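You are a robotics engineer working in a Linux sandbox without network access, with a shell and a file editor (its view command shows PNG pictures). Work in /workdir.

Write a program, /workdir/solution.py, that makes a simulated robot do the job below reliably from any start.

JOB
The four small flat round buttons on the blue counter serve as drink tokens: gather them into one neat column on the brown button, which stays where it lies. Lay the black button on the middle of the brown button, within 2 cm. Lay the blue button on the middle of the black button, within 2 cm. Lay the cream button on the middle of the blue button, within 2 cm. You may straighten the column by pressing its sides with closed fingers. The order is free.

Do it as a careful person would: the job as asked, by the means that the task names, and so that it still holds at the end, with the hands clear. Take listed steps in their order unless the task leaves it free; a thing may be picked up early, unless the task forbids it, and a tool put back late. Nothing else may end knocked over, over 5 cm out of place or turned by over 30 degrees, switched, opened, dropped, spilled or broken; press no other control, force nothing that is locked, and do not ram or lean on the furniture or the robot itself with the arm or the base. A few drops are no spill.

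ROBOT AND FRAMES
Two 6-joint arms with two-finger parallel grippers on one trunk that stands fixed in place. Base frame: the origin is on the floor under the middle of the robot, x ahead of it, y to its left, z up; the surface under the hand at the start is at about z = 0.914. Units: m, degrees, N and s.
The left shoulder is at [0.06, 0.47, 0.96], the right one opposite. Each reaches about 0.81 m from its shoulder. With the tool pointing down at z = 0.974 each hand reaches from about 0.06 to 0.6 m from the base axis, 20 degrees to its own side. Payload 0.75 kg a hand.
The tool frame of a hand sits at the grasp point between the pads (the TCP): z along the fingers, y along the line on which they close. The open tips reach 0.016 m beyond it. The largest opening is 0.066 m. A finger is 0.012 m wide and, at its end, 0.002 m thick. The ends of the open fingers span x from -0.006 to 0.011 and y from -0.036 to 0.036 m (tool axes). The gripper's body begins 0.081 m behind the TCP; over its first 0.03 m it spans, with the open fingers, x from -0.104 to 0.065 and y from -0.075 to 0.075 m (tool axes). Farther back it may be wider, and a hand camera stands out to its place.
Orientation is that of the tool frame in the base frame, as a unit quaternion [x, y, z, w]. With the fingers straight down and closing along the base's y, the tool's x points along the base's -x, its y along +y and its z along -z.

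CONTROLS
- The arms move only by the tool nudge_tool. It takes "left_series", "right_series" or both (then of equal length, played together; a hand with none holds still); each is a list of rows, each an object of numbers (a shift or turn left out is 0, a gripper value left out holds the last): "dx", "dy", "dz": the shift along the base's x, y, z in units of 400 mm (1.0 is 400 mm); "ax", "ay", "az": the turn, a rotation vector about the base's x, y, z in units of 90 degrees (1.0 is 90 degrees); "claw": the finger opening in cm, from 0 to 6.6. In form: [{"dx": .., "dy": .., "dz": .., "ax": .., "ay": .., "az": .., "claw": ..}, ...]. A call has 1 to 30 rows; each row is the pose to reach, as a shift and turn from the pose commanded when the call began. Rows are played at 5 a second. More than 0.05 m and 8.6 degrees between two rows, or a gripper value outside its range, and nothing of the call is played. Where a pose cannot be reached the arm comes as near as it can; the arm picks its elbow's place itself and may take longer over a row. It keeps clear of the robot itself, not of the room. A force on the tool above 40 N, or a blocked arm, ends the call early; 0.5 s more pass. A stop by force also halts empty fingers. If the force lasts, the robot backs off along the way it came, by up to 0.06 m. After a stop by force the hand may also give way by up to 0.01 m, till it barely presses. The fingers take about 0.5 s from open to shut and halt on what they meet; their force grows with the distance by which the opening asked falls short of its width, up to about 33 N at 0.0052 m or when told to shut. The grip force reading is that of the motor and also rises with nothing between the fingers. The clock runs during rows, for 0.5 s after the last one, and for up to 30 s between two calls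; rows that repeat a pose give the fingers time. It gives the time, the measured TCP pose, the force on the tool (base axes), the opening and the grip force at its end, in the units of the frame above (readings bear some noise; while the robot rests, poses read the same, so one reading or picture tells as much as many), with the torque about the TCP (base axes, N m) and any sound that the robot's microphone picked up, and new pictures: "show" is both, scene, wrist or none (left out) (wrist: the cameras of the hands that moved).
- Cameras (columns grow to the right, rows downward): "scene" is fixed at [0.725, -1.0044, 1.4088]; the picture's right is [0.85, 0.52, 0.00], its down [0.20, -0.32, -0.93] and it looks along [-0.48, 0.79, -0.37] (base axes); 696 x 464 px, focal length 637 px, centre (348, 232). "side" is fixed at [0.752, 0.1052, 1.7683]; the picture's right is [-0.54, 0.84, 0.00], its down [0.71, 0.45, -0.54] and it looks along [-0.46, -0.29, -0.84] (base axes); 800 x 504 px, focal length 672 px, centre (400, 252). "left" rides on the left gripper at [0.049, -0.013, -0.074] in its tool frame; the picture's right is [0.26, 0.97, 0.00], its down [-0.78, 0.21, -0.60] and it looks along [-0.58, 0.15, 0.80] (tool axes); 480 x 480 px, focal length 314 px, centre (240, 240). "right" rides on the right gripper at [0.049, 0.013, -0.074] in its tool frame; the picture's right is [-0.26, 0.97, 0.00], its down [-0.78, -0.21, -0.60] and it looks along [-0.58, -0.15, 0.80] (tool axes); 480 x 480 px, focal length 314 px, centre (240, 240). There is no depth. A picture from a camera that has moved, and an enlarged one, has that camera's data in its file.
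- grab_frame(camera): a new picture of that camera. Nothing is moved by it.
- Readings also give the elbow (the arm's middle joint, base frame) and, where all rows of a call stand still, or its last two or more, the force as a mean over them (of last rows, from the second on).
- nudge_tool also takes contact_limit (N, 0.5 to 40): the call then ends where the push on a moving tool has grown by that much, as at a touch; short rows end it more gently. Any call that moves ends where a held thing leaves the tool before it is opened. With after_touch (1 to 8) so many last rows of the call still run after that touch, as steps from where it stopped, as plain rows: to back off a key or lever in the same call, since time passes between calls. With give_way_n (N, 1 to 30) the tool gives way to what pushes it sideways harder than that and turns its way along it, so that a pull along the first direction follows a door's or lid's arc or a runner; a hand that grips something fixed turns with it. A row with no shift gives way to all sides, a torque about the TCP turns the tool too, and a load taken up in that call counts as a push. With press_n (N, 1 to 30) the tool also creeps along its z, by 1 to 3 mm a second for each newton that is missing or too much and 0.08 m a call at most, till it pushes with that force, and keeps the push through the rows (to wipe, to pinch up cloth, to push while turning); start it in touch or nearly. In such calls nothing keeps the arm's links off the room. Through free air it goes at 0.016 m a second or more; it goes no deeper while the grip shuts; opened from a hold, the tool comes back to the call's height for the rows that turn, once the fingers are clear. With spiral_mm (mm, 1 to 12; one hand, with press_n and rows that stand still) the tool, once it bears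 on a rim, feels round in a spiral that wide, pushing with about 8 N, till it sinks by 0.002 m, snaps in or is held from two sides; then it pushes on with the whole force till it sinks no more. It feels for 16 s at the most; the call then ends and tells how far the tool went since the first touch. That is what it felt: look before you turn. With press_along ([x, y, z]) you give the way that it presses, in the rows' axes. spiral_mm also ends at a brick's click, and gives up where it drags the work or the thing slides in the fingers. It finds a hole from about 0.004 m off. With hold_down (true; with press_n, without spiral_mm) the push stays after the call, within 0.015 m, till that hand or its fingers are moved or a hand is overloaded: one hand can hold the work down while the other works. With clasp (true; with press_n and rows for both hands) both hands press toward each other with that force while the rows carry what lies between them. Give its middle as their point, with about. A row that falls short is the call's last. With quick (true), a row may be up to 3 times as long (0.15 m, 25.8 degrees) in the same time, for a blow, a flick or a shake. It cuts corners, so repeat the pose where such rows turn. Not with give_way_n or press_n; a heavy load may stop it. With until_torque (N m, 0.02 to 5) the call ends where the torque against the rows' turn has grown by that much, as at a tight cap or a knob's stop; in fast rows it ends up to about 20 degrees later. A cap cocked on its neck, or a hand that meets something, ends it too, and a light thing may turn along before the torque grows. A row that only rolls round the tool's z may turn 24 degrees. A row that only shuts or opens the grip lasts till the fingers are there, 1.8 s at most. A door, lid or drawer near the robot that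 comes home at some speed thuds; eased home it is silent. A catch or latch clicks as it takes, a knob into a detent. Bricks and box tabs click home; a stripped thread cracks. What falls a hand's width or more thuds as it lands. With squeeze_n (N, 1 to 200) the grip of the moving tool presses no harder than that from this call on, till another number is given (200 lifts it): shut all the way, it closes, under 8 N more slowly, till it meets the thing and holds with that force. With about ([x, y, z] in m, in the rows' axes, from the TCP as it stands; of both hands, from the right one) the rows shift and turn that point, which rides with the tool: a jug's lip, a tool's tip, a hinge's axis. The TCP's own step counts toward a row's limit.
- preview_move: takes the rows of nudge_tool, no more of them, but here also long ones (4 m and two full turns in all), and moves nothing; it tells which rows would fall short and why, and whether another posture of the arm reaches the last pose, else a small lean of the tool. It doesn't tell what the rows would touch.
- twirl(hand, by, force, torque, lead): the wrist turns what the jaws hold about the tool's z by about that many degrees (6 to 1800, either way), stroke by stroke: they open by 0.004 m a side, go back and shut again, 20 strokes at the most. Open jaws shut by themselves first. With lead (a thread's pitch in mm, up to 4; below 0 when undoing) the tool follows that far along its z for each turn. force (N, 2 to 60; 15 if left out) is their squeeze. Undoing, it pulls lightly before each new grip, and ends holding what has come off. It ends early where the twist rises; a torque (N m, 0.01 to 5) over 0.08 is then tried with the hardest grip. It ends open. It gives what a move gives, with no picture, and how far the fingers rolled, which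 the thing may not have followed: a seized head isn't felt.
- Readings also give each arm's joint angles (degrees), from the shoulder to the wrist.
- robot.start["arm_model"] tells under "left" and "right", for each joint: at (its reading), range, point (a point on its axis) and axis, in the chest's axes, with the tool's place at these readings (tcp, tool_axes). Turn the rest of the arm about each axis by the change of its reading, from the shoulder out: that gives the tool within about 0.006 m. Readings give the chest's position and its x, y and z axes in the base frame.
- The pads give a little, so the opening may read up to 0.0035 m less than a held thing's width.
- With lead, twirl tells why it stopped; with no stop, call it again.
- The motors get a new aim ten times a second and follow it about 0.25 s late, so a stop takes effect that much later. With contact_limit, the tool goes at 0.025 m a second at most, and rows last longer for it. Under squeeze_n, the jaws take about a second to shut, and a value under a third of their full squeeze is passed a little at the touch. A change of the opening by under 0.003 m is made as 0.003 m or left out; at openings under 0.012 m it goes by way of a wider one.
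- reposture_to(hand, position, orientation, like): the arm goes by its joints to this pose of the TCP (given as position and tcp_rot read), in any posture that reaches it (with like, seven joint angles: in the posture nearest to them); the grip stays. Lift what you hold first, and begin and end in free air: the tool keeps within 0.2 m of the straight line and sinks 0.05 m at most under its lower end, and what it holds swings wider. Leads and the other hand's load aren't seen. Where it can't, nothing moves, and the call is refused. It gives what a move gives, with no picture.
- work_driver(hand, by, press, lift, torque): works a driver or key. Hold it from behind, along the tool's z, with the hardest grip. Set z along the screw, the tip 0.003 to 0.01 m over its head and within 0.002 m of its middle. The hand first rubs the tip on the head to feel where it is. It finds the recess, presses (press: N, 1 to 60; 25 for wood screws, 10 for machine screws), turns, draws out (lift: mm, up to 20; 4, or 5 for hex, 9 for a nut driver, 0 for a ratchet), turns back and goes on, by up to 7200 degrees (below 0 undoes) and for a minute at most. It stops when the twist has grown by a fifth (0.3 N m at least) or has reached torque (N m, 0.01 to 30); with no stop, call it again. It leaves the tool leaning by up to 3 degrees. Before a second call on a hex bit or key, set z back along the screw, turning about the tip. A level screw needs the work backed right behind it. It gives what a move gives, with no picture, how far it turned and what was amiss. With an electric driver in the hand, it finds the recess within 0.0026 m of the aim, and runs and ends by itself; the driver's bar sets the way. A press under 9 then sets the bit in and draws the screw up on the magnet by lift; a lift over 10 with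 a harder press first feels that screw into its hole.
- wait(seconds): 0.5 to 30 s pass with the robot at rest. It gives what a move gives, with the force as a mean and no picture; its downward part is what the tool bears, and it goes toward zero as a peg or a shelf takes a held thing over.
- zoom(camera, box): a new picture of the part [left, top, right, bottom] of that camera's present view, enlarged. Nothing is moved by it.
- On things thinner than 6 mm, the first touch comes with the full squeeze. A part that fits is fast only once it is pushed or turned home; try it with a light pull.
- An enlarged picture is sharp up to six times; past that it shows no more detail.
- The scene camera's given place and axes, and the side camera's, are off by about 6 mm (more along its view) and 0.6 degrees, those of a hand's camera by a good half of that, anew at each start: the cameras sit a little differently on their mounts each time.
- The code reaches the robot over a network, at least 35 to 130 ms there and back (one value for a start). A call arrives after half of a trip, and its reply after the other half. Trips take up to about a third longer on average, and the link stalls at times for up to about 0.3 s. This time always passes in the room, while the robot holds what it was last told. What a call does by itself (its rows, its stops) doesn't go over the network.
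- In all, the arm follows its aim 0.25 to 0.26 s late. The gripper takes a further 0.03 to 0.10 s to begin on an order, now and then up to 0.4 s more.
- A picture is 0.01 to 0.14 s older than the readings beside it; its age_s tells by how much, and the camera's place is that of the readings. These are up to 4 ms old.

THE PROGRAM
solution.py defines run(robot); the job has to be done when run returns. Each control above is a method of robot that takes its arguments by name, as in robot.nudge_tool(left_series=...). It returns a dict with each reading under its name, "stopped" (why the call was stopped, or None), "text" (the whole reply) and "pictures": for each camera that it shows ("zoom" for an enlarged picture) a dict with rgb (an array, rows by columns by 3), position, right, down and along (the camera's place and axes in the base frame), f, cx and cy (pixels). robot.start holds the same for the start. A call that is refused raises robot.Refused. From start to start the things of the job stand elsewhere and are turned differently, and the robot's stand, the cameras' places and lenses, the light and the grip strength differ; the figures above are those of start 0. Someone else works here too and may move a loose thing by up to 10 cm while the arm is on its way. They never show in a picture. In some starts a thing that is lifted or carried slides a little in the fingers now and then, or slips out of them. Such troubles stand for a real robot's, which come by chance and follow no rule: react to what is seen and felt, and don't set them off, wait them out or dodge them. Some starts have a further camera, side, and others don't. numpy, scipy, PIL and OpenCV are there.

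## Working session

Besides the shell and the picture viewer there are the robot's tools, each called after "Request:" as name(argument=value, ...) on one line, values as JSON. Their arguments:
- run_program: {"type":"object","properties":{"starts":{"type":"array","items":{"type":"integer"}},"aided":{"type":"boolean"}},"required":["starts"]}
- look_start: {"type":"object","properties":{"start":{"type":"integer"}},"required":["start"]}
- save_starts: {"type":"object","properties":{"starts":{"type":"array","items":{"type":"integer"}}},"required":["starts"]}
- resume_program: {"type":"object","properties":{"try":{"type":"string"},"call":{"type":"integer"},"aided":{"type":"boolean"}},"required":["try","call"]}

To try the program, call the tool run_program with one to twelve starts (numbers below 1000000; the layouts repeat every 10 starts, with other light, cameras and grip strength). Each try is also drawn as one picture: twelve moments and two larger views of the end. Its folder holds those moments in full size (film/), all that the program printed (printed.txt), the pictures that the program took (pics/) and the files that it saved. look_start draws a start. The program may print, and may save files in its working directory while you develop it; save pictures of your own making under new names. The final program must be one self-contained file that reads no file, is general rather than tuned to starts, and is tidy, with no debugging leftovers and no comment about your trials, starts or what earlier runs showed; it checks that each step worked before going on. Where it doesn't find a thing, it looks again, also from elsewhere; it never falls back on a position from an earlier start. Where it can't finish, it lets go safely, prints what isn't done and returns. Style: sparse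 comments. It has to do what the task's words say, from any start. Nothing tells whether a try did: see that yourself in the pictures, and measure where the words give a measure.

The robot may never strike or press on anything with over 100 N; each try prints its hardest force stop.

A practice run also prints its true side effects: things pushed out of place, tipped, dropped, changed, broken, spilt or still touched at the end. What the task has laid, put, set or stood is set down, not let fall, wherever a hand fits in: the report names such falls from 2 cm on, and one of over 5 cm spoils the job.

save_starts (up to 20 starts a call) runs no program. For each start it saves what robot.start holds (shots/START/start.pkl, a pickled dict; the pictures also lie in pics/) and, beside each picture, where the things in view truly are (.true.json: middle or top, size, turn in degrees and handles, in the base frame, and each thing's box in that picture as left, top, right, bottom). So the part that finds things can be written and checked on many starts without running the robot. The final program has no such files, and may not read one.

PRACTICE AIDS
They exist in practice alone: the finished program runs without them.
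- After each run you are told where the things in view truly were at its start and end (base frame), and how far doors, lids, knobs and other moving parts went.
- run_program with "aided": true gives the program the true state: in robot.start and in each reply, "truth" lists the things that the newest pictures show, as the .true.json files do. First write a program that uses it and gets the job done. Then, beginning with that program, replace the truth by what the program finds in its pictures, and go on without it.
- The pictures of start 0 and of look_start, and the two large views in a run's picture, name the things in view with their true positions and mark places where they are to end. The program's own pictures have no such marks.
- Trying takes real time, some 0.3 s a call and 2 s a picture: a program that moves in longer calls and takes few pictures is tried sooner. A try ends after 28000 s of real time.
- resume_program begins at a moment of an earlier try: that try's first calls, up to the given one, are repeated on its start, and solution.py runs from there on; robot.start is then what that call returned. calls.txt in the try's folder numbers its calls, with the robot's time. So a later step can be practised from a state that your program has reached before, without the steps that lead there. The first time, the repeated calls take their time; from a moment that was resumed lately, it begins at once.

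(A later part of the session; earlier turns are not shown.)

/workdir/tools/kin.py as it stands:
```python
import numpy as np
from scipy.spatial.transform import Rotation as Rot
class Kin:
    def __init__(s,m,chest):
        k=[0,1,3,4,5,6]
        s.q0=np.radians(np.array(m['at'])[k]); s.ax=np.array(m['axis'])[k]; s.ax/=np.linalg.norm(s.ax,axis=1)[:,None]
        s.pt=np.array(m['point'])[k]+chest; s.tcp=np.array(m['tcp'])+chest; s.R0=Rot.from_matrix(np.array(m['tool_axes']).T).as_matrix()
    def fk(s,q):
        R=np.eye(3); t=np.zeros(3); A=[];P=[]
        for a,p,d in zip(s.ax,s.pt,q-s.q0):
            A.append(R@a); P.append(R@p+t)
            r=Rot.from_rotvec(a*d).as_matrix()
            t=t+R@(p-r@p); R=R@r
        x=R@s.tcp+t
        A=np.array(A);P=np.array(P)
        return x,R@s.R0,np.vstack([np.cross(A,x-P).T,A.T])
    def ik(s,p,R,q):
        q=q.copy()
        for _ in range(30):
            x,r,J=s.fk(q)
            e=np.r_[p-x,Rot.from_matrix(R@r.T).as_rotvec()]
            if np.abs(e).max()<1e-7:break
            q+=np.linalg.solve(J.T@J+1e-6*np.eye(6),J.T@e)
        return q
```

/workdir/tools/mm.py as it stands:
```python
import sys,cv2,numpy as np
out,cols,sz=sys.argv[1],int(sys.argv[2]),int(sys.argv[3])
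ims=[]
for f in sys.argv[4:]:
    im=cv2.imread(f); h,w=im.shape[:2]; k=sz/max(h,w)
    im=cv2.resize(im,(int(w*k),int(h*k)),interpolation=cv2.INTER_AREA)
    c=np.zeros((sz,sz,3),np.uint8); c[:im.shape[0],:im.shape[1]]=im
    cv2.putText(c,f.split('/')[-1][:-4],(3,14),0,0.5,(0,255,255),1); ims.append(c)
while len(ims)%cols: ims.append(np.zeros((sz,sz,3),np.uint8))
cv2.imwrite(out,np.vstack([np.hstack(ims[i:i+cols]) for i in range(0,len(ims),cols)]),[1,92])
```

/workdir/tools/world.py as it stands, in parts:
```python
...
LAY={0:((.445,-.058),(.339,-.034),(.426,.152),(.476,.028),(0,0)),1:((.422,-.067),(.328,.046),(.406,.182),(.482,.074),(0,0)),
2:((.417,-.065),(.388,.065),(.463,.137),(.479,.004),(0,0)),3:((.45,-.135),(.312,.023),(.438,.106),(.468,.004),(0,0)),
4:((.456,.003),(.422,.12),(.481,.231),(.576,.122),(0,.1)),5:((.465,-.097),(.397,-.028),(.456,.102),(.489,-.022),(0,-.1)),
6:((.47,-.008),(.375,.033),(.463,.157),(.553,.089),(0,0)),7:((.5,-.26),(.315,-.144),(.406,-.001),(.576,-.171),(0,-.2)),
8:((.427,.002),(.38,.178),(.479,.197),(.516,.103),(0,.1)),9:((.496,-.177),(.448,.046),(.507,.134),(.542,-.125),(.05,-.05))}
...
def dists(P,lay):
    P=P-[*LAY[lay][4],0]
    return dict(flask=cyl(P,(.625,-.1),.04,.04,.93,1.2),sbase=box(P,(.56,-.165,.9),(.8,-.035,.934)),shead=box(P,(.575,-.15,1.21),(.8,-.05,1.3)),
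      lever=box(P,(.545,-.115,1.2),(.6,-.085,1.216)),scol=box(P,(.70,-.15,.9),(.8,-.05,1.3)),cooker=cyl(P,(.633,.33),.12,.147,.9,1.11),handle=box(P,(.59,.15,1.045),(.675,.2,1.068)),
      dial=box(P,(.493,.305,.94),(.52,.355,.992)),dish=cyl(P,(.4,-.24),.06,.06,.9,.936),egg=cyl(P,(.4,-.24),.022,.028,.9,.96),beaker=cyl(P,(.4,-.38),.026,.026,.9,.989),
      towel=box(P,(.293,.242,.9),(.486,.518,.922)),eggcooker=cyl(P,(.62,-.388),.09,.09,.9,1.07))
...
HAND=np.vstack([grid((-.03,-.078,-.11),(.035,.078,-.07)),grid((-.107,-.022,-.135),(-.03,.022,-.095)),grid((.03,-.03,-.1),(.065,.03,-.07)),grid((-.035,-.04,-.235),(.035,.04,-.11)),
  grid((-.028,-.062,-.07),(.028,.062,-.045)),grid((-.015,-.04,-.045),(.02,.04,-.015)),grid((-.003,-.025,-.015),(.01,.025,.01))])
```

```bash
cd /workdir
grep -h TOUCH runs/003_start2*/printed.txt | awk '{print $2,$3,$(NF)}' | tr '\n' ';'; echo; grep -c MOVED runs/003_start2*/printed.txt | tr '\n' ' '; du -sh runs
python3 - <<'E'
import pickle,cv2,numpy as np
log=pickle.load(open('/workdir/runs/003_start26/log.pkl','rb'))
ims=[cv2.resize(e['reply']['pictures'][e['hand']]['rgb'][:,:,::-1],(360,360),interpolation=cv2.INTER_AREA) for e in log if e['tag']=='survey']
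cv2.imwrite('/workdir/view/a.jpg',np.vstack([np.hstack(ims[i:i+4]) for i in range(0,16,4)]),[1,92])
E
```

```text
left black 0.2];left brown 0.4];left blue 0.2];left cream 0.3];right black 0.8];right brown -0.3];right cream 0.1];left black 2.8];left brown 4.9];left blue 0.7];left cream 1.5];right black 1.6];right brown 1.7];left black 4.9];left brown 2.4];left blue 2.1];left cream 1.9];right black -1.6];right brown 1.2];right cream -2.9];left brown 1.8];left blue 0.2];left cream 1.3];right black 1.1];right brown 1.1];right cream 7.5];left black -1.3];left brown -1.2];left blue 1.3];left cream -1.2];right black 5.8];left brown 5.4];left blue 1.7];left cream 6.6];right black 1.1];right brown 0.8];right cream 1.2];left black -0.7];left brown -0.9];left blue -0.5];left cream -0.8];right black 1.9];right brown 1.6];left blue -0.3];right black 8.9];right brown 5.4];right blue 4.2];right cream 4.5];left black 2.];left brown -0.2];left blue -0.3];left cream -0.1];right black 1.4];left brown 5.1];left blue 5.3];right black 2.8];right brown 6.7];right cream 6.4];
runs/003_start20/printed.txt:0 runs/003_start21/printed.txt:0 runs/003_start22/printed.txt:0 runs/003_start23/printed.txt:0 runs/003_start24/printed.txt:0 runs/003_start25/printed.txt:0 runs/003_start26/printed.txt:0 runs/003_start27/printed.txt:0 runs/003_start28/printed.txt:0 runs/003_start29/printed.txt:0 512M	runs
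```

View /workdir/view/a.jpg

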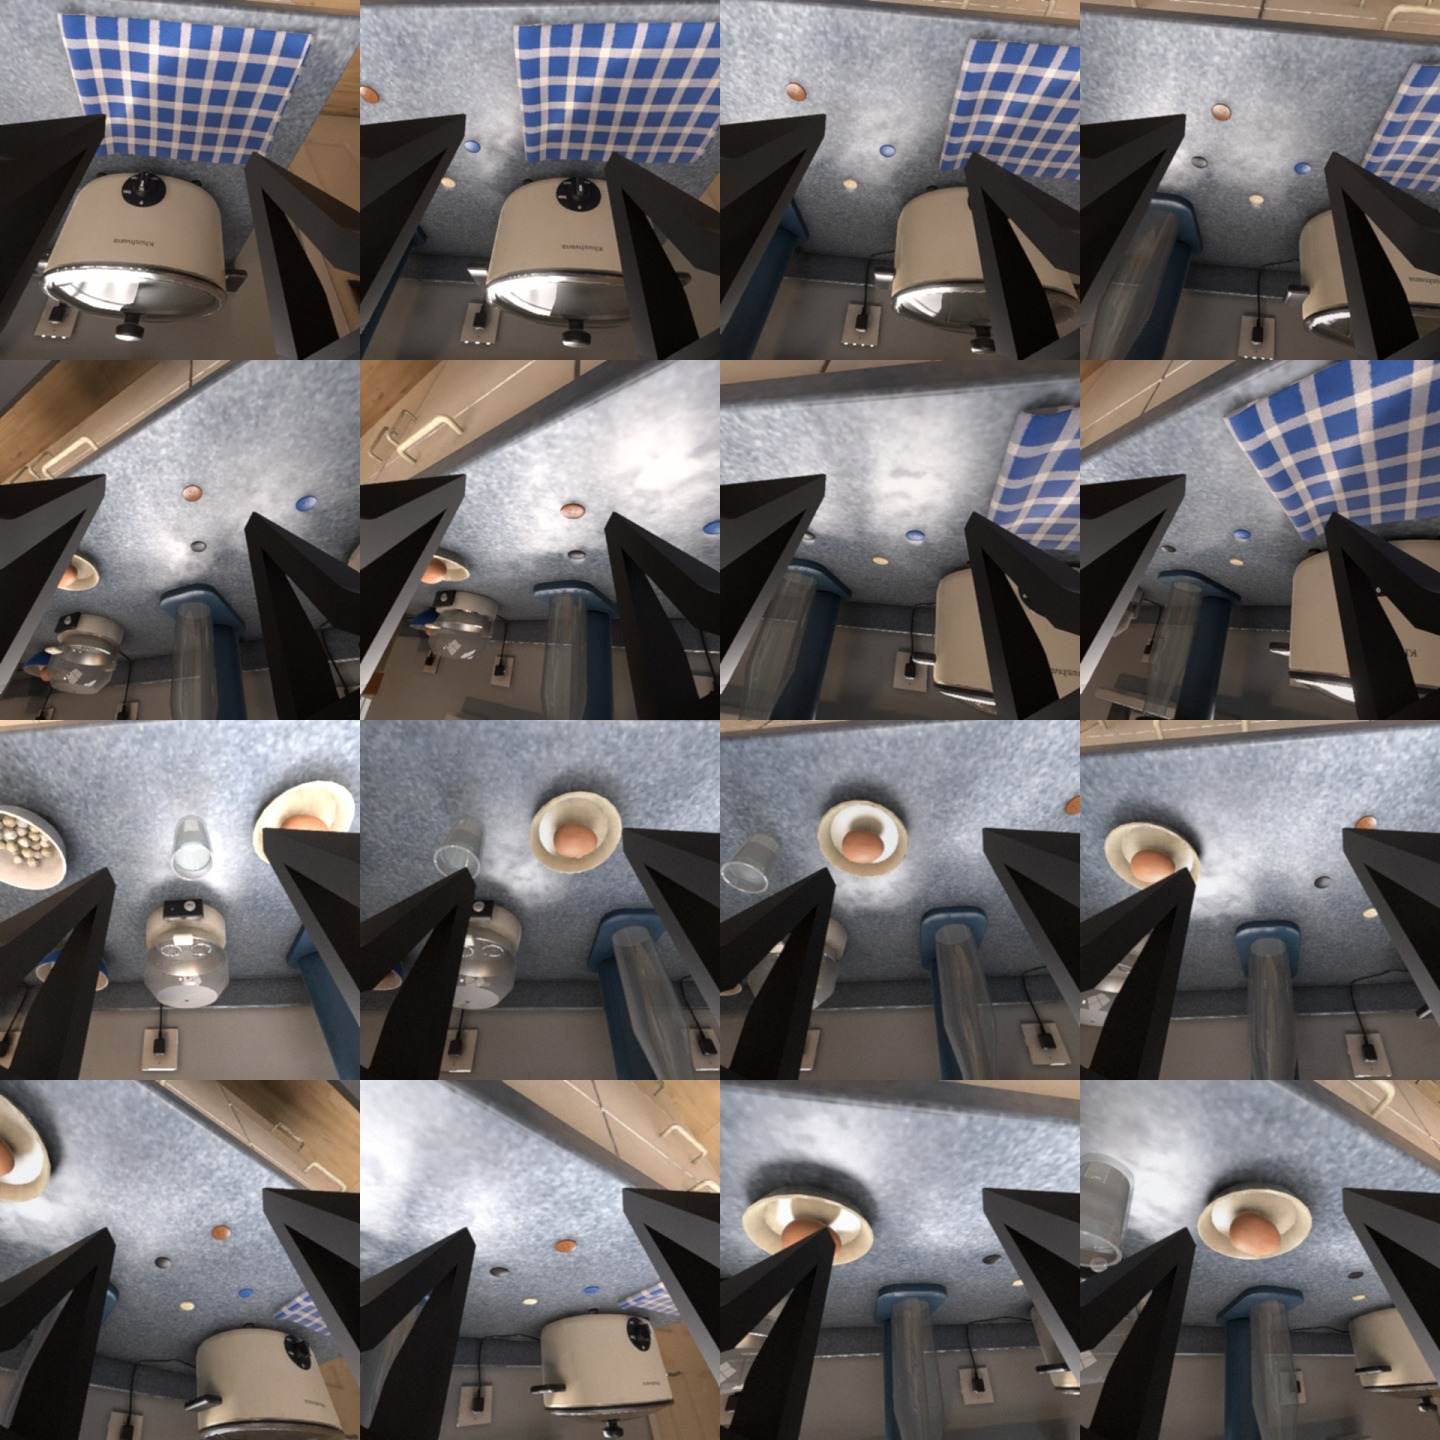

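```bash
cd /workdir; df -h . | tail -1; cat > tools/data.py <<'E'
import pickle,numpy as np,cv2,glob,sys
sys.path.insert(0,'/workdir/tools'); sys.path.insert(0,'/workdir')
from world import *
from scipy.spatial.transform import Rotation as Rot
np.set_printoptions(precision=4, suppress=True, linewidth=170)
def load(s):
    return pickle.load(open(glob.glob(f'/workdir/runs/003_start{s}/log.pkl')[0],'rb'))
def sheet(ims,cols,name='a.jpg'):
    ims=list(ims)
    while len(ims)%cols: ims.append(np.zeros_like(ims[0]))
    cv2.imwrite('/workdir/view/'+name,np.vstack([np.hstack(ims[i:i+cols]) for i in range(0,len(ims),cols)]),[1,92])
E
cat > tools/b1.py <<'E'
from data import *
out={'left':[],'right':[]}; ims=[]
for s in range(20,30):
    log=load(s)
    for h in out:
        E=[e for e in log if e['tag']=='survey' and e['hand']==h][:5]
        L=E[0]['reply']; p=L['pictures'][h]; R=Rot.from_quat(L[h+'_tcp_rot']).as_matrix()
        Rc=np.array([p['right'],p['down'],p['along']]).T
        g=np.median([cv2.cvtColor(e['reply']['pictures'][h]['rgb'],cv2.COLOR_RGB2GRAY) for e in E],0)
        g=np.sort([cv2.cvtColor(e['reply']['pictures'][h]['rgb'],cv2.COLOR_RGB2GRAY) for e in E],0)[-2].astype(np.float32)
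        row=[]
        for side in (-1,1):
            X=np.array(L[h+'_position'])+R@[0.0085,side*0.033,0.016]; c=(X-p['position'])@Rc; u=c[:2]/c[2]*p['f']+239.5
            x0,y0=(u-35).astype(int); w=g[y0:y0+90,x0:x0+70]
            w=cv2.resize(w,None,fx=4,fy=4,interpolation=cv2.INTER_CUBIC)
            t=(np.percentile(w,4)+np.percentile(w,60))/2
            m=(w<t).astype(np.uint8); n,lab,st,_=cv2.connectedComponentsWithStats(m); m=lab==1+st[1:,4].argmax()
            v,uu=np.nonzero(m); d=R@[0.6,-side*0.5,0.6]; c2=(X+0.001*d-p['position'])@Rc; d=c2[:2]/c2[2]*p['f']+239.5-u
            k=np.argmax(uu*d[0]+v*d[1]); q=np.array([(uu[k]+.5)/4-.5+x0,(v[k]+.5)/4-.5+y0]); row+=list(q-u)
            if s<24:
                im=cv2.cvtColor(w.clip(0,255).astype(np.uint8),cv2.COLOR_GRAY2BGR); cv2.circle(im,(int(uu[k]),int(v[k])),4,(0,0,255),1); ims.append(cv2.resize(im,None,fx=.5,fy=.5,interpolation=cv2.INTER_AREA))
        out[h].append(row)
        if s==20: print(h,R.T@(p['position']-np.array(L[h+'_position'])),(R.T@Rc).T.ravel(),d)
for h in out: print(h); print(np.round(out[h],1).T)
sheet(ims,8)
E
cd tools; python3 b1.py
```

```text
/dev/vda        252G  2.0G   80G   3% /
left [ 0.0477 -0.0134 -0.0753] [ 0.2547  0.9669 -0.0003 -0.7769  0.2044 -0.5955 -0.5757  0.1521  0.8033] [-1.0692 -2.7914]
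right [ 0.0486  0.0125 -0.0745] [-0.2554  0.9668 -0.0005 -0.777  -0.2055 -0.5951 -0.5755 -0.1516  0.8036] [-2.3835 -2.2245]
left
[[ 10.8  -1.    2.4  13.2  -2.9   0.7  -1.7  -2.6  -1.   -6.1]
 [  2.6 -13.2  -0.7  -3.4   3.4  17.3   5.2   3.4  17.3  -2.9]
 [ -1.6   4.   -2.8  11.5   0.9  -0.8  -6.7   7.7 -14.   -1.9]
 [  0.6  -9.1  -2.1  -1.3   4.3  15.8   4.5   5.4  12.4  -1.5]]
right
[[ -0.5 -17.    8.8   3.1  13.1 -10.7   7.2   0.5   3.2  -3. ]
 [  4.7  10.8   3.1   6.3  -5.4  -1.9  -2.1   0.9  -6.   -2.9]
 [ -5.9 -10.4   4.3 -12.2  17.9   0.1  10.2   1.6   8.8   1.2]
 [  7.2   8.9   3.5   9.3  -7.4  -4.9  -3.3  -0.9 -11.3  -4.3]]
```

View /workdir/view/a.jpg

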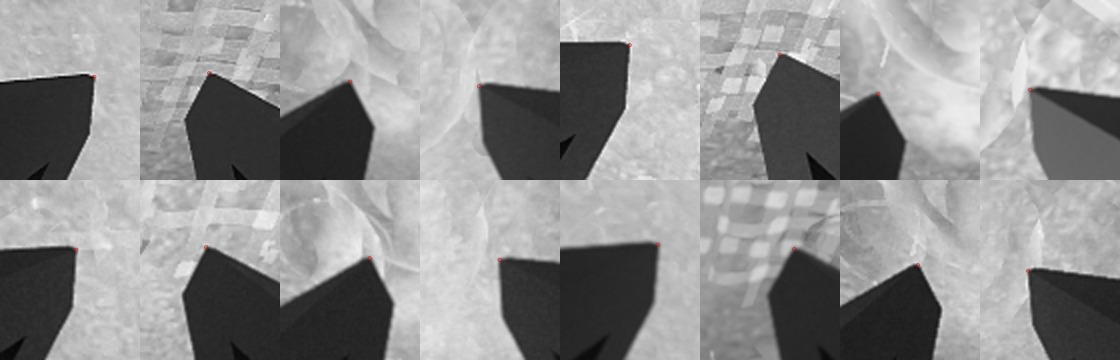

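```bash
cd /workdir; cat > tools/vis.py <<'E'
import cv2
import numpy as np
from scipy.optimize import least_squares
from scipy.spatial.transform import Rotation

COUNTER = 0.914
RADIUS, FACE_RADIUS, THICKNESS = 0.0128, 0.0119, 0.004
CORNER = np.array([0.008, 0.0, 0.016])
UP = np.array([0.0, 0.0, 1.0])


def turn(vector):
    return Rotation.from_rotvec(vector).as_matrix()


class View:
    """A picture with its pinhole camera; the columns of axes are right, down and along."""

    def __init__(self, rgb, lens, axes, place, mask=None):
        self.rgb, self.lens, self.axes, self.place = rgb, lens, axes, place
        self.mask = np.ones(rgb.shape[:2], np.uint8) if mask is None else mask

    @classmethod
    def of(cls, picture):
        axes = np.column_stack([picture[k] for k in ("right", "down", "along")])
        lens = (picture["f"], np.array([picture["cx"], picture["cy"]]) - 0.5)
        return cls(np.asarray(picture["rgb"]), lens, Rotation.from_matrix(axes).as_matrix(),
                   np.array(picture["position"], float))

    def moved(self, rotation, pivot, shift=0.0):
        return View(self.rgb, self.lens, rotation @ self.axes,
                    pivot + rotation @ (self.place - pivot) + shift, self.mask)

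    def project(self, points):
        local = (points - self.place) @ self.axes
        return local[..., :2] / np.maximum(local[..., 2:], 1e-4) * self.lens[0] + self.lens[1]

    def cast(self, pixels, z=COUNTER):
        rays = np.insert((pixels - self.lens[1]) / self.lens[0], 2, 1.0, axis=-1) @ self.axes.T
        return self.place + rays * (z - self.place[2]) / rays[..., 2:]

    def sample(self, points, image=None):
        pixels = self.project(points).astype(np.float32)
        image = self.rgb if image is None else image
        return cv2.remap(image, pixels[..., 0], pixels[..., 1], cv2.INTER_LINEAR)


def plane_grid(low, high, step, z=COUNTER):
    x, y = np.meshgrid(np.arange(low[0], high[0], step), np.arange(low[1], high[1], step), indexing="ij")
    return np.dstack([x, y, np.full_like(x, z)])


def blur(image, sigma):
    return cv2.GaussianBlur(image, (0, 0), sigma)


def speckle(view, grid, step):
    grey = np.log(view.sample(grid, cv2.cvtColor(view.rgb, cv2.COLOR_RGB2GRAY).astype(np.float32)) + 5)
    valid = ((view.sample(grid, view.mask) > 0) & (grey > 4.0)).astype(np.float32)
    fine = blur(grey, 0.0007 / step) - blur(grey * valid, 0.003 / step) / (blur(valid, 0.003 / step) + 1e-6)
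    return np.clip(fine, -0.1, 0.1) * valid, valid


def match_counter(a, b, grid, step, reach):
    """Pixels in two views that show the same patch of counter."""
    (first, seen), (second, also_seen) = speckle(a, grid, step), speckle(b, grid, step)
    r, s = 14, int(reach / step)
    whole = np.ones((2 * r + 5, 2 * r + 5), np.uint8)
    seen, also_seen = cv2.erode(seen, whole), cv2.erode(also_seen, whole)
    here, there = [], []
    for i in range(r + s, grid.shape[0] - r - s, r):
        for j in range(r + s, grid.shape[1] - r - s, r):
            if not seen[i, j]:
                continue
            fit = cv2.matchTemplate(second[i - r - s:i + r + s + 1, j - r - s:j + r + s + 1],
                                    first[i - r:i + r + 1, j - r:j + r + 1], cv2.TM_CCOEFF_NORMED)
            _, best, _, (m, n) = cv2.minMaxLoc(fit)
            if best < 0.6 or not (0 < m < 2 * s and 0 < n < 2 * s and also_seen[i + n - s, j + m - s]):
                continue
            before, after = np.array([fit[n - 1, m], fit[n, m - 1]]), np.array([fit[n + 1, m], fit[n, m + 1]])
            shift = np.array([n - s, m - s]) + 0.5 * (after - before) / (2 * best - before - after + 1e-9)
            here.append(grid[i, j])
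            there.append(grid[i, j] + step * np.append(shift, 0))
    return a.project(np.reshape(here, (-1, 3))), b.project(np.reshape(there, (-1, 3)))


def attitude_error(views, pivots, low, high, step, reaches, spread):
    grid = plane_grid(low, high, step)

    def corrected(x):
        return [v.moved(turn(slack[:3]) @ turn(x[:3]), p, slack[3:] + x[3] * UP)
                for v, p, slack in zip(views, pivots, x[4:].reshape(-1, 6))]

    prior = np.concatenate([np.radians([spread] * 3), [0.004], np.tile([0.001] * 3 + [0.0005] * 3, len(views))])
    x = np.zeros(len(prior))
    for reach in reaches:
        now = corrected(x)
        matches = [match_counter(a, b, grid, step, reach) for a, b in zip(now, now[1:])]

        def gaps(x):
            now = corrected(x)
            return np.concatenate([(a.cast(u) - b.cast(v))[:, :2] for a, b, (u, v) in zip(now, now[1:], matches)])

        for tolerance in (reach / 4, reach / 16, step / 2):
            def residuals(x):
                gap = gaps(x) / tolerance
                return np.append(gap / np.sqrt(1 + (gap ** 2).sum(1, keepdims=True) / 2), x / prior)
            x = least_squares(residuals, x, x_scale=prior, max_nfev=15).x
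    g=np.linalg.norm(gaps(x), axis=1)
    return x, (g < step).sum(), len(g)
E
cat > tools/cal.py <<'E'
from data import *; from vis import *
def mount(L,h,pics):
    V=View.of(L['pictures'][h]); p=np.array(L[h+'_position']); R=Rot.from_quat(L[h+'_tcp_rot']).as_matrix()
    g=np.sort([cv2.cvtColor(q,cv2.COLOR_RGB2GRAY) for q in pics],0)[-2].astype(np.float32); Q=[];XX=[]
    for side in (-1,1):
        X=p+R@(CORNER+[0,side*0.033,0]); u=V.project(X)
        x0,y0=(u-35).astype(int); w=cv2.resize(g[y0:y0+90,x0:x0+70],None,fx=4,fy=4,interpolation=cv2.INTER_CUBIC)
        t=(np.percentile(w,4)+np.percentile(w,60))/2
        n,lab,st,_=cv2.connectedComponentsWithStats((w<t).astype(np.uint8)); v,uu=np.nonzero(lab==1+st[1:,4].argmax())
        d=V.project(X+0.001*R@[0.6,-side*0.5,0.6])-u; k=np.argmax(uu*d[0]+v*d[1]); Q.append([(uu[k]+.5)/4-.5+x0,(v[k]+.5)/4-.5+y0]); XX.append(X)
    return least_squares(lambda d:(V.project(np.array(XX)-R@d)-Q).ravel(),np.zeros(3)).x
def mk(e,d):
    L=e['reply'];h=e['hand']; p=np.array(L[h+'_position']); R=Rot.from_quat(L[h+'_tcp_rot']).as_matrix()
    V=View.of(L['pictures'][h]); V.place=V.place+R@d; return V,p,R
if __name__=='__main__':
  import time
  res={}
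  for s in range(20,30):
    log=load(s); lay=log[0]['lay']
    for h,sg in (('left',1),('right',-1)):
        S=[e for e in log if e['tag']=='survey' and e['hand']==h]
        d=mount(S[0]['reply'],h,[e['reply']['pictures'][h]['rgb'] for e in S[:5]])
        V,P,_=zip(*[mk(e,d) for e in S[:4]]); t=time.time()
        x,n,m=attitude_error(V,P,(0.22,sg*0.2-0.35),(0.62,sg*0.2+0.35),0.001,(0.025,0.005),4)
        print(s,h[0],'d',np.round(d*1000,1),'E',np.degrees(x[:3]).round(1),'dz %.1f'%(x[3]*1000),n,m,'%.1fs'%(time.time()-t),end=' | ')
        res[s,h]=(d,x[:4])
        for nm,b in zip(NAMES,LAY[lay]):
            E=[e for e in log if e['tag'] in('far '+nm,'hi '+nm,'lo '+nm) and e['hand']==h]
            if not E: continue
            V,P,_=zip(*[mk(e,d) for e in E]); V=[v.moved(turn(x[:3]),p) for v,p in zip(V,P)]; b=np.array(b)
            y,n,m=attitude_error(V,P,b-0.12,b+0.12,0.0007,(0.008,0.003),3)
            y2,n,m=attitude_error(V[1:],P[1:],b-0.12,b+0.12,0.0007,(0.008,0.003),3)
            print(nm[:3],np.degrees(y[:3]).round(1),np.degrees(y2[:2]-y[:2]).round(1),n,end=' ')
            res[s,h,nm]=(turn(y[:3])@turn(x[:3]),y[3])
        print()
  pickle.dump(res,open('/workdir/tools/cal.pkl','wb'))
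E
cd tools; python3 cal.py | sed 's/  */ /g; s/\[ /[/g'
```

```text
20 l d [1.9 -2.2 -5.3] E [-1.8 -0.3 1.4] dz -3.6 658 762 4.8s | bla [0.2 0.3 -0.6] [-0. 0.] 134 bro [0.2 0.5 -0.6] [-0.1 0. ] 131 blu [0.2 0. -0.6] [-0. 0.] 125 cre [0.2 0.2 -0.5] [-0.2 0.1] 105 
20 r d [1.8 1.6 -1.2] E [-1. -1.9 2.2] dz -9.1 548 606 5.2s | bla [-0.2 -1.1 0. ] [-0.1 -0.1] 119 bro [0.4 -1.4 -0.5] [0. -0.1] 128 cre [-0.1 -1.6 0. ] [-0.1 -0.2] 143 
21 l d [-4.3 0.5 0.4] E [-1.5 -0.6 2. ] dz -4.2 669 783 5.4s | bla [0. 0.8 -0.7] [0. 0.2] 82 bro [-0.2 0.7 -1.1] [0.1 0.2] 94 blu [-0. 0.4 -0.9] [-0.1 0.2] 86 cre [-0.1 0.4 -0.7] [0.1 0.2] 87 
21 r d [-0.8 4.2 5.3] E [-0.6 -1.9 0.9] dz -8.8 543 614 7.2s | bla [-0.2 -1. 0.3] [-0.1 0.1] 101 bro [0.5 -1.2 0.2] [-0.1 0. ] 113 
22 l d [0.2 -0.1 -2.7] E [-2.2 2. 0.6] dz 6.7 683 861 6.0s | bla [0.8 0.3 -1. ] [-0.1 0.1] 120 bro [0.5 0.1 -1.4] [-0. 0.2] 115 blu [0.1 -0.3 -1.6] [-0.2 0.1] 116 cre [0.1 0.3 -0.8] [-0.4 -0. ] 103 
22 r d [1.8 -1.6 -1.6] E [-0. -2.1 -1.9] dz -11.1 511 597 5.5s | bla [0.1 -0.5 -0.2] [-0.2 -0.1] 105 bro [0.6 -0.1 0.1] [-0.3 -0. ] 127 cre [0.7 0.2 0.2] [-0.2 -0. ] 144 
23 l d [-2.1 -3.6 -0.4] E [-1.6 -1.8 -1.2] dz -7.5 667 793 5.3s | bro [0.2 -0.1 -1. ] [0. 0.2] 105 blu [0.7 -0.3 -1. ] [0.1 0.1] 130 cre [0.3 -0.5 -0.8] [-0.1 0. ] 111 
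23 r d [4.2 2.7 -5.4] E [-1. -1.9 -0.5] dz -8.2 529 599 5.8s | bla [-0.4 -0.1 -0.4] [0. -0.] 116 bro [0.5 -0.2 -0.3] [0. 0.1] 111 cre [0.2 -0.3 -0.2] [-0.2 -0.1] 132 
24 l d [-0.2 0.2 2.4] E [-1.8 0.7 -1.2] dz 1.3 748 908 5.1s | bla [0.3 -0.6 -0.3] [0. -0.1] 107 bro [0.3 -0.9 -0.8] [0.1 -0.1] 125 blu [0.4 -0.1 -0.7] [-0.2 -0.4] 100 cre [0.5 -1.2 -0.4] [-0.2 -0. ] 84 
24 r d [-1.4 -5.1 0.2] E [-2. -0.8 0.9] dz -2.4 600 655 4.4s | bla [-0.4 0.2 -0.5] [-0.2 -0.1] 93 
25 l d [3.8 -1.1 2.4] E [4. -1.4 -3. ] dz -10.3 499 742 4.8s | bro [-0.5 -1.4 1.8] [0.3 -0.1] 94 blu [0.2 -1.3 1. ] [0.2 0.3] 81 cre [-0.1 -1.2 1.7] [0.3 -0. ] 118 
25 r d [-3.8 0.8 4.1] E [-1.2 -2.7 -0.3] dz -11.7 578 659 5.6s | bla [-0.3 -0. -0.3] [-0.2 -0.1] 87 bro [0.4 -0.2 -0.7] [-0.1 -0.2] 103 cre [0. -0.3 -0.1] [-0.2 0. ] 118 
26 l d [2.1 0.7 -1.5] E [-0.7 -1. -0.7] dz -5.1 682 824 4.3s | bla [0.3 -0.1 0.1] [0. -0.1] 85 bro [0.1 -0.1 0.2] [0.2 -0.1] 119 blu [0.6 -0.2 -0.4] [0.1 0.1] 71 cre [0.6 -0.2 -0.2] [0.2 0. ] 102 
26 r d [-0.9 -2.9 0.5] E [-1.4 -0.5 0.9] dz -3.7 545 579 4.7s | bla [-0.4 -0.7 -0.3] [-0.2 -0.2] 67 bro [-0.1 -1.1 -0.4] [-0.1 0.1] 125 
27 l d [-1.6 -0.5 5.3] E [-1.2 1.1 -1.6] dz 1.5 514 752 5.1s | blu [0.1 -0.8 -0.5] [-0. 0.2] 123 
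27 r d [-0.7 -0.4 0.6] E [-0.5 2.6 -1.5] dz 11.5 889 921 4.2s | bla [1.3 0.2 -2.4] [0. -0.] 44 bro [-0.1 0.8 -0.9] [0.3 0.1] 112 blu [-0.4 0.7 -0.6] [-0.2 -0.4] 80 cre [0.9 0.4 -2.5] [0.5 -0.2] 85 
28 l d [6.8 0.7 -3.6] E [-2.5 -0.4 4.7] dz -3.3 760 911 5.4s | bla [-0.6 1. -1. ] [-0.2 0.2] 124 bro [-0.5 0.4 -1.4] [-0.1 0.2] 137 blu [-0.6 0. -1.1] [-0.2 0. ] 149 cre [-0.7 0.4 -0.9] [-0.2 0.1] 116 
28 r d [-3.2 -2.5 0.9] E [-1.4 -2.9 1.7] dz -11.9 477 547 4.9s | bla [-0.2 -1. -0.3] [-0.2 0. ] 92 
29 l d [-1.5 1.5 1.3] E [-3.9 3.1 4.2] dz 9.8 438 746 5.6s | bro [0.2 -0. -1.8] [-0.2 0.2] 111 blu [-0.3 -0.2 -1.5] [-0.7 -0.7] 66 
29 r d [-2.3 -0.2 1.3] E [-1.5 1.3 2.8] dz 7.4 632 717 5.3s | bla [0.5 0.2 -0.2] [0.2 -0. ] 74 bro [-0.5 -0.6 -0.6] [-0.1 -0.1] 75 cre [-0.6 0.4 -2.1] [0.2 -0.4] 61 
```

```bash
cd /workdir
cat > tools/det.py <<'E'
from vis import *
def ring_kernel(inner, outer, step, angle=0.0, width=np.pi):
    n = int(0.024 / step)
    x, y = np.mgrid[-n:n + 1, -n:n + 1] * step
    r = np.hypot(x, y)
    inside = (r >= inner) & (r <= outer) & (np.abs(np.angle((x + 1j * y) * np.exp(-1j * angle))) <= width)
    return (inside / inside.sum()).astype(np.float32)
OPP=np.array([[1/3,1/3,1/3],[1,-1,0],[0,1,-1]],np.float32)
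W=np.array([1,2.5,2.5],np.float32)
def discs(view, low, high, z=COUNTER+0.003, step=0.001):
    grid = plane_grid(low, high, step, z)
    tone = np.log(view.sample(grid).astype(np.float32) + 12) @ OPP.T
    valid = view.sample(grid, view.mask).astype(np.float32)
    mean = lambda *a: cv2.filter2D(tone, -1, ring_kernel(*a))
    body = mean(0, 0.0105, step); around = mean(0.017, 0.022, step)
    c = (body - around) * W
    c /= np.linalg.norm(c, axis=2, keepdims=True) + 1e-6
    steps=[]; outs=[]
    for a in np.arange(8) * np.pi / 4:
        out = mean(0.0165, 0.021, step, a, np.pi / 8)
        steps.append(((mean(0.007, 0.0115, step, a, np.pi / 8) - out) * W * c).sum(2)); outs.append(out)
    steps=np.sort(steps,0); outs=np.array(outs)
    rough=np.sort(np.linalg.norm((outs-np.median(outs,0))*W,axis=3),0)
    score = steps[:4].mean(0) - 0.5*rough[5]
    score[cv2.filter2D(valid, -1, ring_kernel(0, 0.02, step), borderType=cv2.BORDER_CONSTANT) < 0.9] = 0
    peaks = np.argwhere((score == cv2.dilate(score, np.ones((21, 21), np.uint8))) & (score > 0.04))
    out=[]
    for i,j in peaks:
        ar=np.median(outs[:,i,j],0)
        out.append((grid[i,j],score[i,j],body[i,j]-ar,ar,rough[5,i,j],steps[:,i,j]))
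    return out
E
cat > tools/c1.py <<'E'
from data import *; from det import *; from cal import *
cal=pickle.load(open('cal.pkl','rb')); rec=[]
for s in range(20,30):
    log=load(s); lay=log[0]['lay']
    for h in ('left','right'):
        S=[e for e in log if e['tag']=='survey' and e['hand']==h]
        g=np.max([cv2.cvtColor(e['reply']['pictures'][h]['rgb'],cv2.COLOR_RGB2GRAY) for e in S[:5]],0)
        d,x=cal[s,h]
        for k,e in enumerate(log):
            if e.get('hand')!=h or h not in e['reply'].get('pictures',{}): continue
            V,p,R=mk(e,d); V=V.moved(turn(x[:3]),p,x[3]*UP*(e['tag']=='survey'))
            w=e['reply'][h+'_width']/2
            for sd in (-1,1):
                P=np.array([[x_,sd*(w+y_),z_] for x_,y_,z_ in ((.0085,0,.016),(.0085,.002,.016),(-.002,0,.016),(-.002,.002,.016),(.017,0,-.03),(.017,.028,-.03),(-.032,0,-.05),(-.032,.03,-.05),(.017,.03,-.05))])
                cv2.fillConvexPoly(V.mask,cv2.convexHull(V.project(p+P@(turn(x[:3])@R).T).astype(np.int32)),0)
            if s==26 and k in(5,22): cv2.imwrite(f'../view/t{k}.png',np.maximum(V.rgb,(1-V.mask)[...,None]*np.uint8([0,70,0]))[:,:,::-1])
            D=discs(V,(0.25,-0.42),(0.7,0.42)); used=set()
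            for n,b in enumerate(LAY[lay][:4]):
                u=V.project(np.r_[b,.916]); vis=(30<u).all() and (u<450).all() and V.mask[int(u[1])-14:int(u[1])+15,int(u[0])-18:int(u[0])+19].all() and np.linalg.norm(V.place-np.r_[b,.916])<3*(V.place[2]-.914)
                c=[i for i,q in enumerate(D) if np.linalg.norm(q[0][:2]-b)<0.035]
                if c:
                    i=max(c,key=lambda i:D[i][1]); used.add(i); rec.append((s,h,k,e['tag'],n,vis,D[i],D[i][0][:2]-b))
                elif vis: rec.append((s,h,k,e['tag'],n,vis,None,None))
            rec+=[(s,h,k,e['tag'],4,True,q,None) for i,q in enumerate(D) if i not in used]
pickle.dump(rec,open('rec.pkl','wb'))
E
cat > tools/c2.py <<'E'
from data import *
rec=pickle.load(open('rec.pkl','rb'))
for n in range(5):
    r=[q for q in rec if q[4]==n and q[5]]; sc=np.array([q[6][1] if q[6] else 0 for q in r])
    print(n,len(r),np.percentile(sc,[0,2,5,10,25,50,90,99,100]).round(2))
for s in range(20,30):
    print(s,[(h[0],(np.median([q[7] for q in rec if q[0]==s and q[1]==h and q[3]=='survey' and q[7] is not None],0)*1000).round().tolist()) for h in('left','right')],end='')
col=[(0,0,0),(20,80,200),(255,0,0),(0,190,190),(0,200,0)]
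ims=[np.full((450,450,3),255,np.uint8) for _ in range(3)]
for q in sorted(rec,key=lambda q:-q[4]):
    if q[6] is None or q[6][1]<0.1: continue
    c=q[6][2]; a=q[6][3]
    for im,(x,y) in zip(ims,(((c[1]+c[2])*170,c[0]*150),(c[1]*330,c[2]*330),(a[1]*500,a[2]*500))):
        cv2.circle(im,(int(225+x),int(225-y)),2,col[q[4]],-1)
for im in ims: cv2.line(im,(225,0),(225,450),(128,)*3); cv2.line(im,(0,225),(450,225),(128,)*3)
sheet(ims+[cv2.resize(cv2.imread(f'../view/t{k}.png'),(450,450)) for k in (5,22)],3)
E
cd tools; time python3 c1.py; python3 c2.py
```

```text
Still running in the background as job /tmp/bash_jobs.1000/cceb1d8fe5d7 (pid 1589).
```

View /workdir/view/a.jpg

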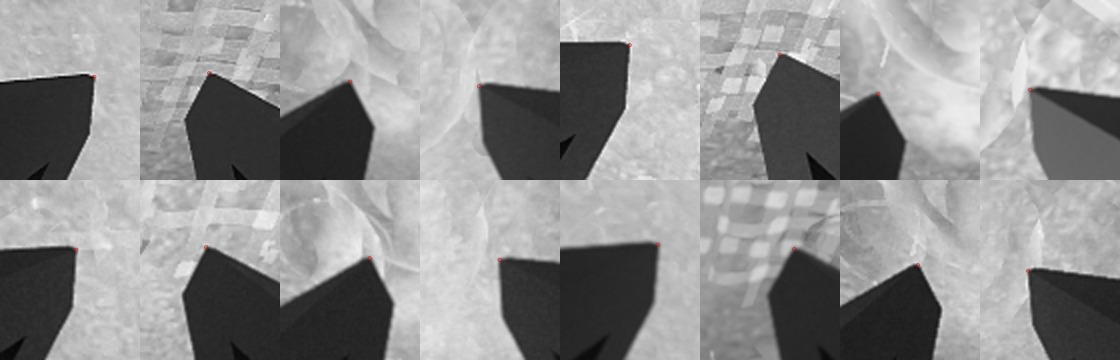

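```bash
cd /workdir; cat /tmp/bash_jobs.1000/cceb1d8fe5d7/stdout /tmp/bash_jobs.1000/cceb1d8fe5d7/stderr | tail -20
```

```text
bash: line 112:  1595 Killed                     python3 c1.py

real	16m44.256s
user	14m57.507s
sys	1m39.071s
Traceback (most recent call last):
  File "/workdir/tools/c2.py", line 2, in <module>
    rec=pickle.load(open('rec.pkl','rb'))
                    ~~~~^^^^^^^^^^^^^^^^
FileNotFoundError: [Errno 2] No such file or directory: 'rec.pkl'
```

```bash
cd /workdir; cat > tools/det.py <<'E'
from vis import *
OPP=np.array([[1/3,1/3,1/3],[1,-1,0],[0,1,-1]],np.float32)
W=np.array([1,2.5,2.5],np.float32)
def ring(image, radius, count=12):
    """The image as seen from points on a circle around each pixel."""
    angles = np.arange(count) * 2 * np.pi / count
    return np.array([cv2.warpAffine(image, np.array([[1, 0, radius * np.cos(a)], [0, 1, radius * np.sin(a)]]), image.shape[1::-1]) for a in angles])
def discs(view, low, high, z=COUNTER+0.003, step=0.0015):
    grid = plane_grid(low, high, step, z)
    tone = np.log(view.sample(grid).astype(np.float32) + 12) @ (OPP.T*W)
    valid = view.sample(grid, view.mask).astype(np.float32)
    inner, outer = ring(blur(tone, 0.0015/step), 0.009/step), ring(blur(tone, 0.002/step), 0.0195/step)
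    c=(inner-outer).mean(0)
    along=np.einsum('kijc,ijc->kij',inner-outer,c)/(np.linalg.norm(c,axis=2)+1e-6)
    score=along.mean(0)-along.std(0)
    score[(ring(valid,0.019/step).mean(0)<0.99)|(valid==0)]=0
    peaks = np.argwhere((score == cv2.dilate(score, np.ones((15, 15), np.uint8))) & (score > 0.04))
    out=[]
    for i,j in peaks:
        ar=np.median(outer[:,i,j],0); rough=np.sort(np.linalg.norm(outer[:,i,j]-ar,axis=1))
        out.append((grid[i,j].copy(),score[i,j],(inner[:,i,j].mean(0)-ar)/W,ar/W,rough,inner[:,i,j]/W,outer[:,i,j]/W,tone[i,j]/W))
    return out
E
cd tools; time timeout 550 python3 c1.py; python3 c2.py
```

```text
0 142 [0.   0.   0.   0.11 0.24 0.36 0.58 0.82 0.88]
1 137 [0.   0.36 0.4  0.45 0.56 0.77 1.3  1.49 1.5 ]
2 125 [0.   0.   0.12 0.25 0.39 0.51 1.06 1.2  1.26]
3 148 [0.   0.   0.   0.16 0.4  0.51 0.7  0.79 0.84]
4 7771 [0.04 0.04 0.04 0.05 0.07 0.13 0.91 1.29 1.42]
20 [('l', [1.0, 7.0]), ('r', [-14.0, -13.0])]21 [('l', [3.0, 6.0]), ('r', [-13.0, -17.0])]22 [('l', [17.0, -3.0]), ('r', [-15.0, -17.0])]23 [('l', [-0.0, 12.0]), ('r', [-14.0, -11.0])]24 [('l', [5.0, 6.0]), ('r', [-9.0, 3.0])]25 [('l', [-24.0, 3.0]), ('r', [-17.0, -15.0])]26 [('l', [-7.0, 6.0]), ('r', [-13.0, -6.0])]27 [('l', [4.0, 3.0]), ('r', [9.0, 14.0])]28 [('l', [3.0, 10.0]), ('r', [-21.0, -15.0])]29 [('l', [15.0, -1.0]), ('r', [11.0, 13.0])]
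real	1m8.639s
user	1m4.031s
sys	0m20.710s
[ WARN:0@0.415] global loadsave.cpp:275 findDecoder imread_('../view/t22.png'): can't open/read file: check file path/integrity
Traceback (most recent call last):
  File "/workdir/tools/c2.py", line 16, in <module>
    sheet(ims+[cv2.resize(cv2.imread(f'../view/t{k}.png'),(450,450)) for k in (5,22)],3)
               ~~~~~~~~~~^^^^^^^^^^^^^^^^^^^^^^^^^^^^^^^^^^^^^^^^^^^
cv2.error: OpenCV(4.12.0) /io/opencv/modules/imgproc/src/resize.cpp:4208: error: (-215:Assertion failed) !ssize.empty() in function 'resize'
```

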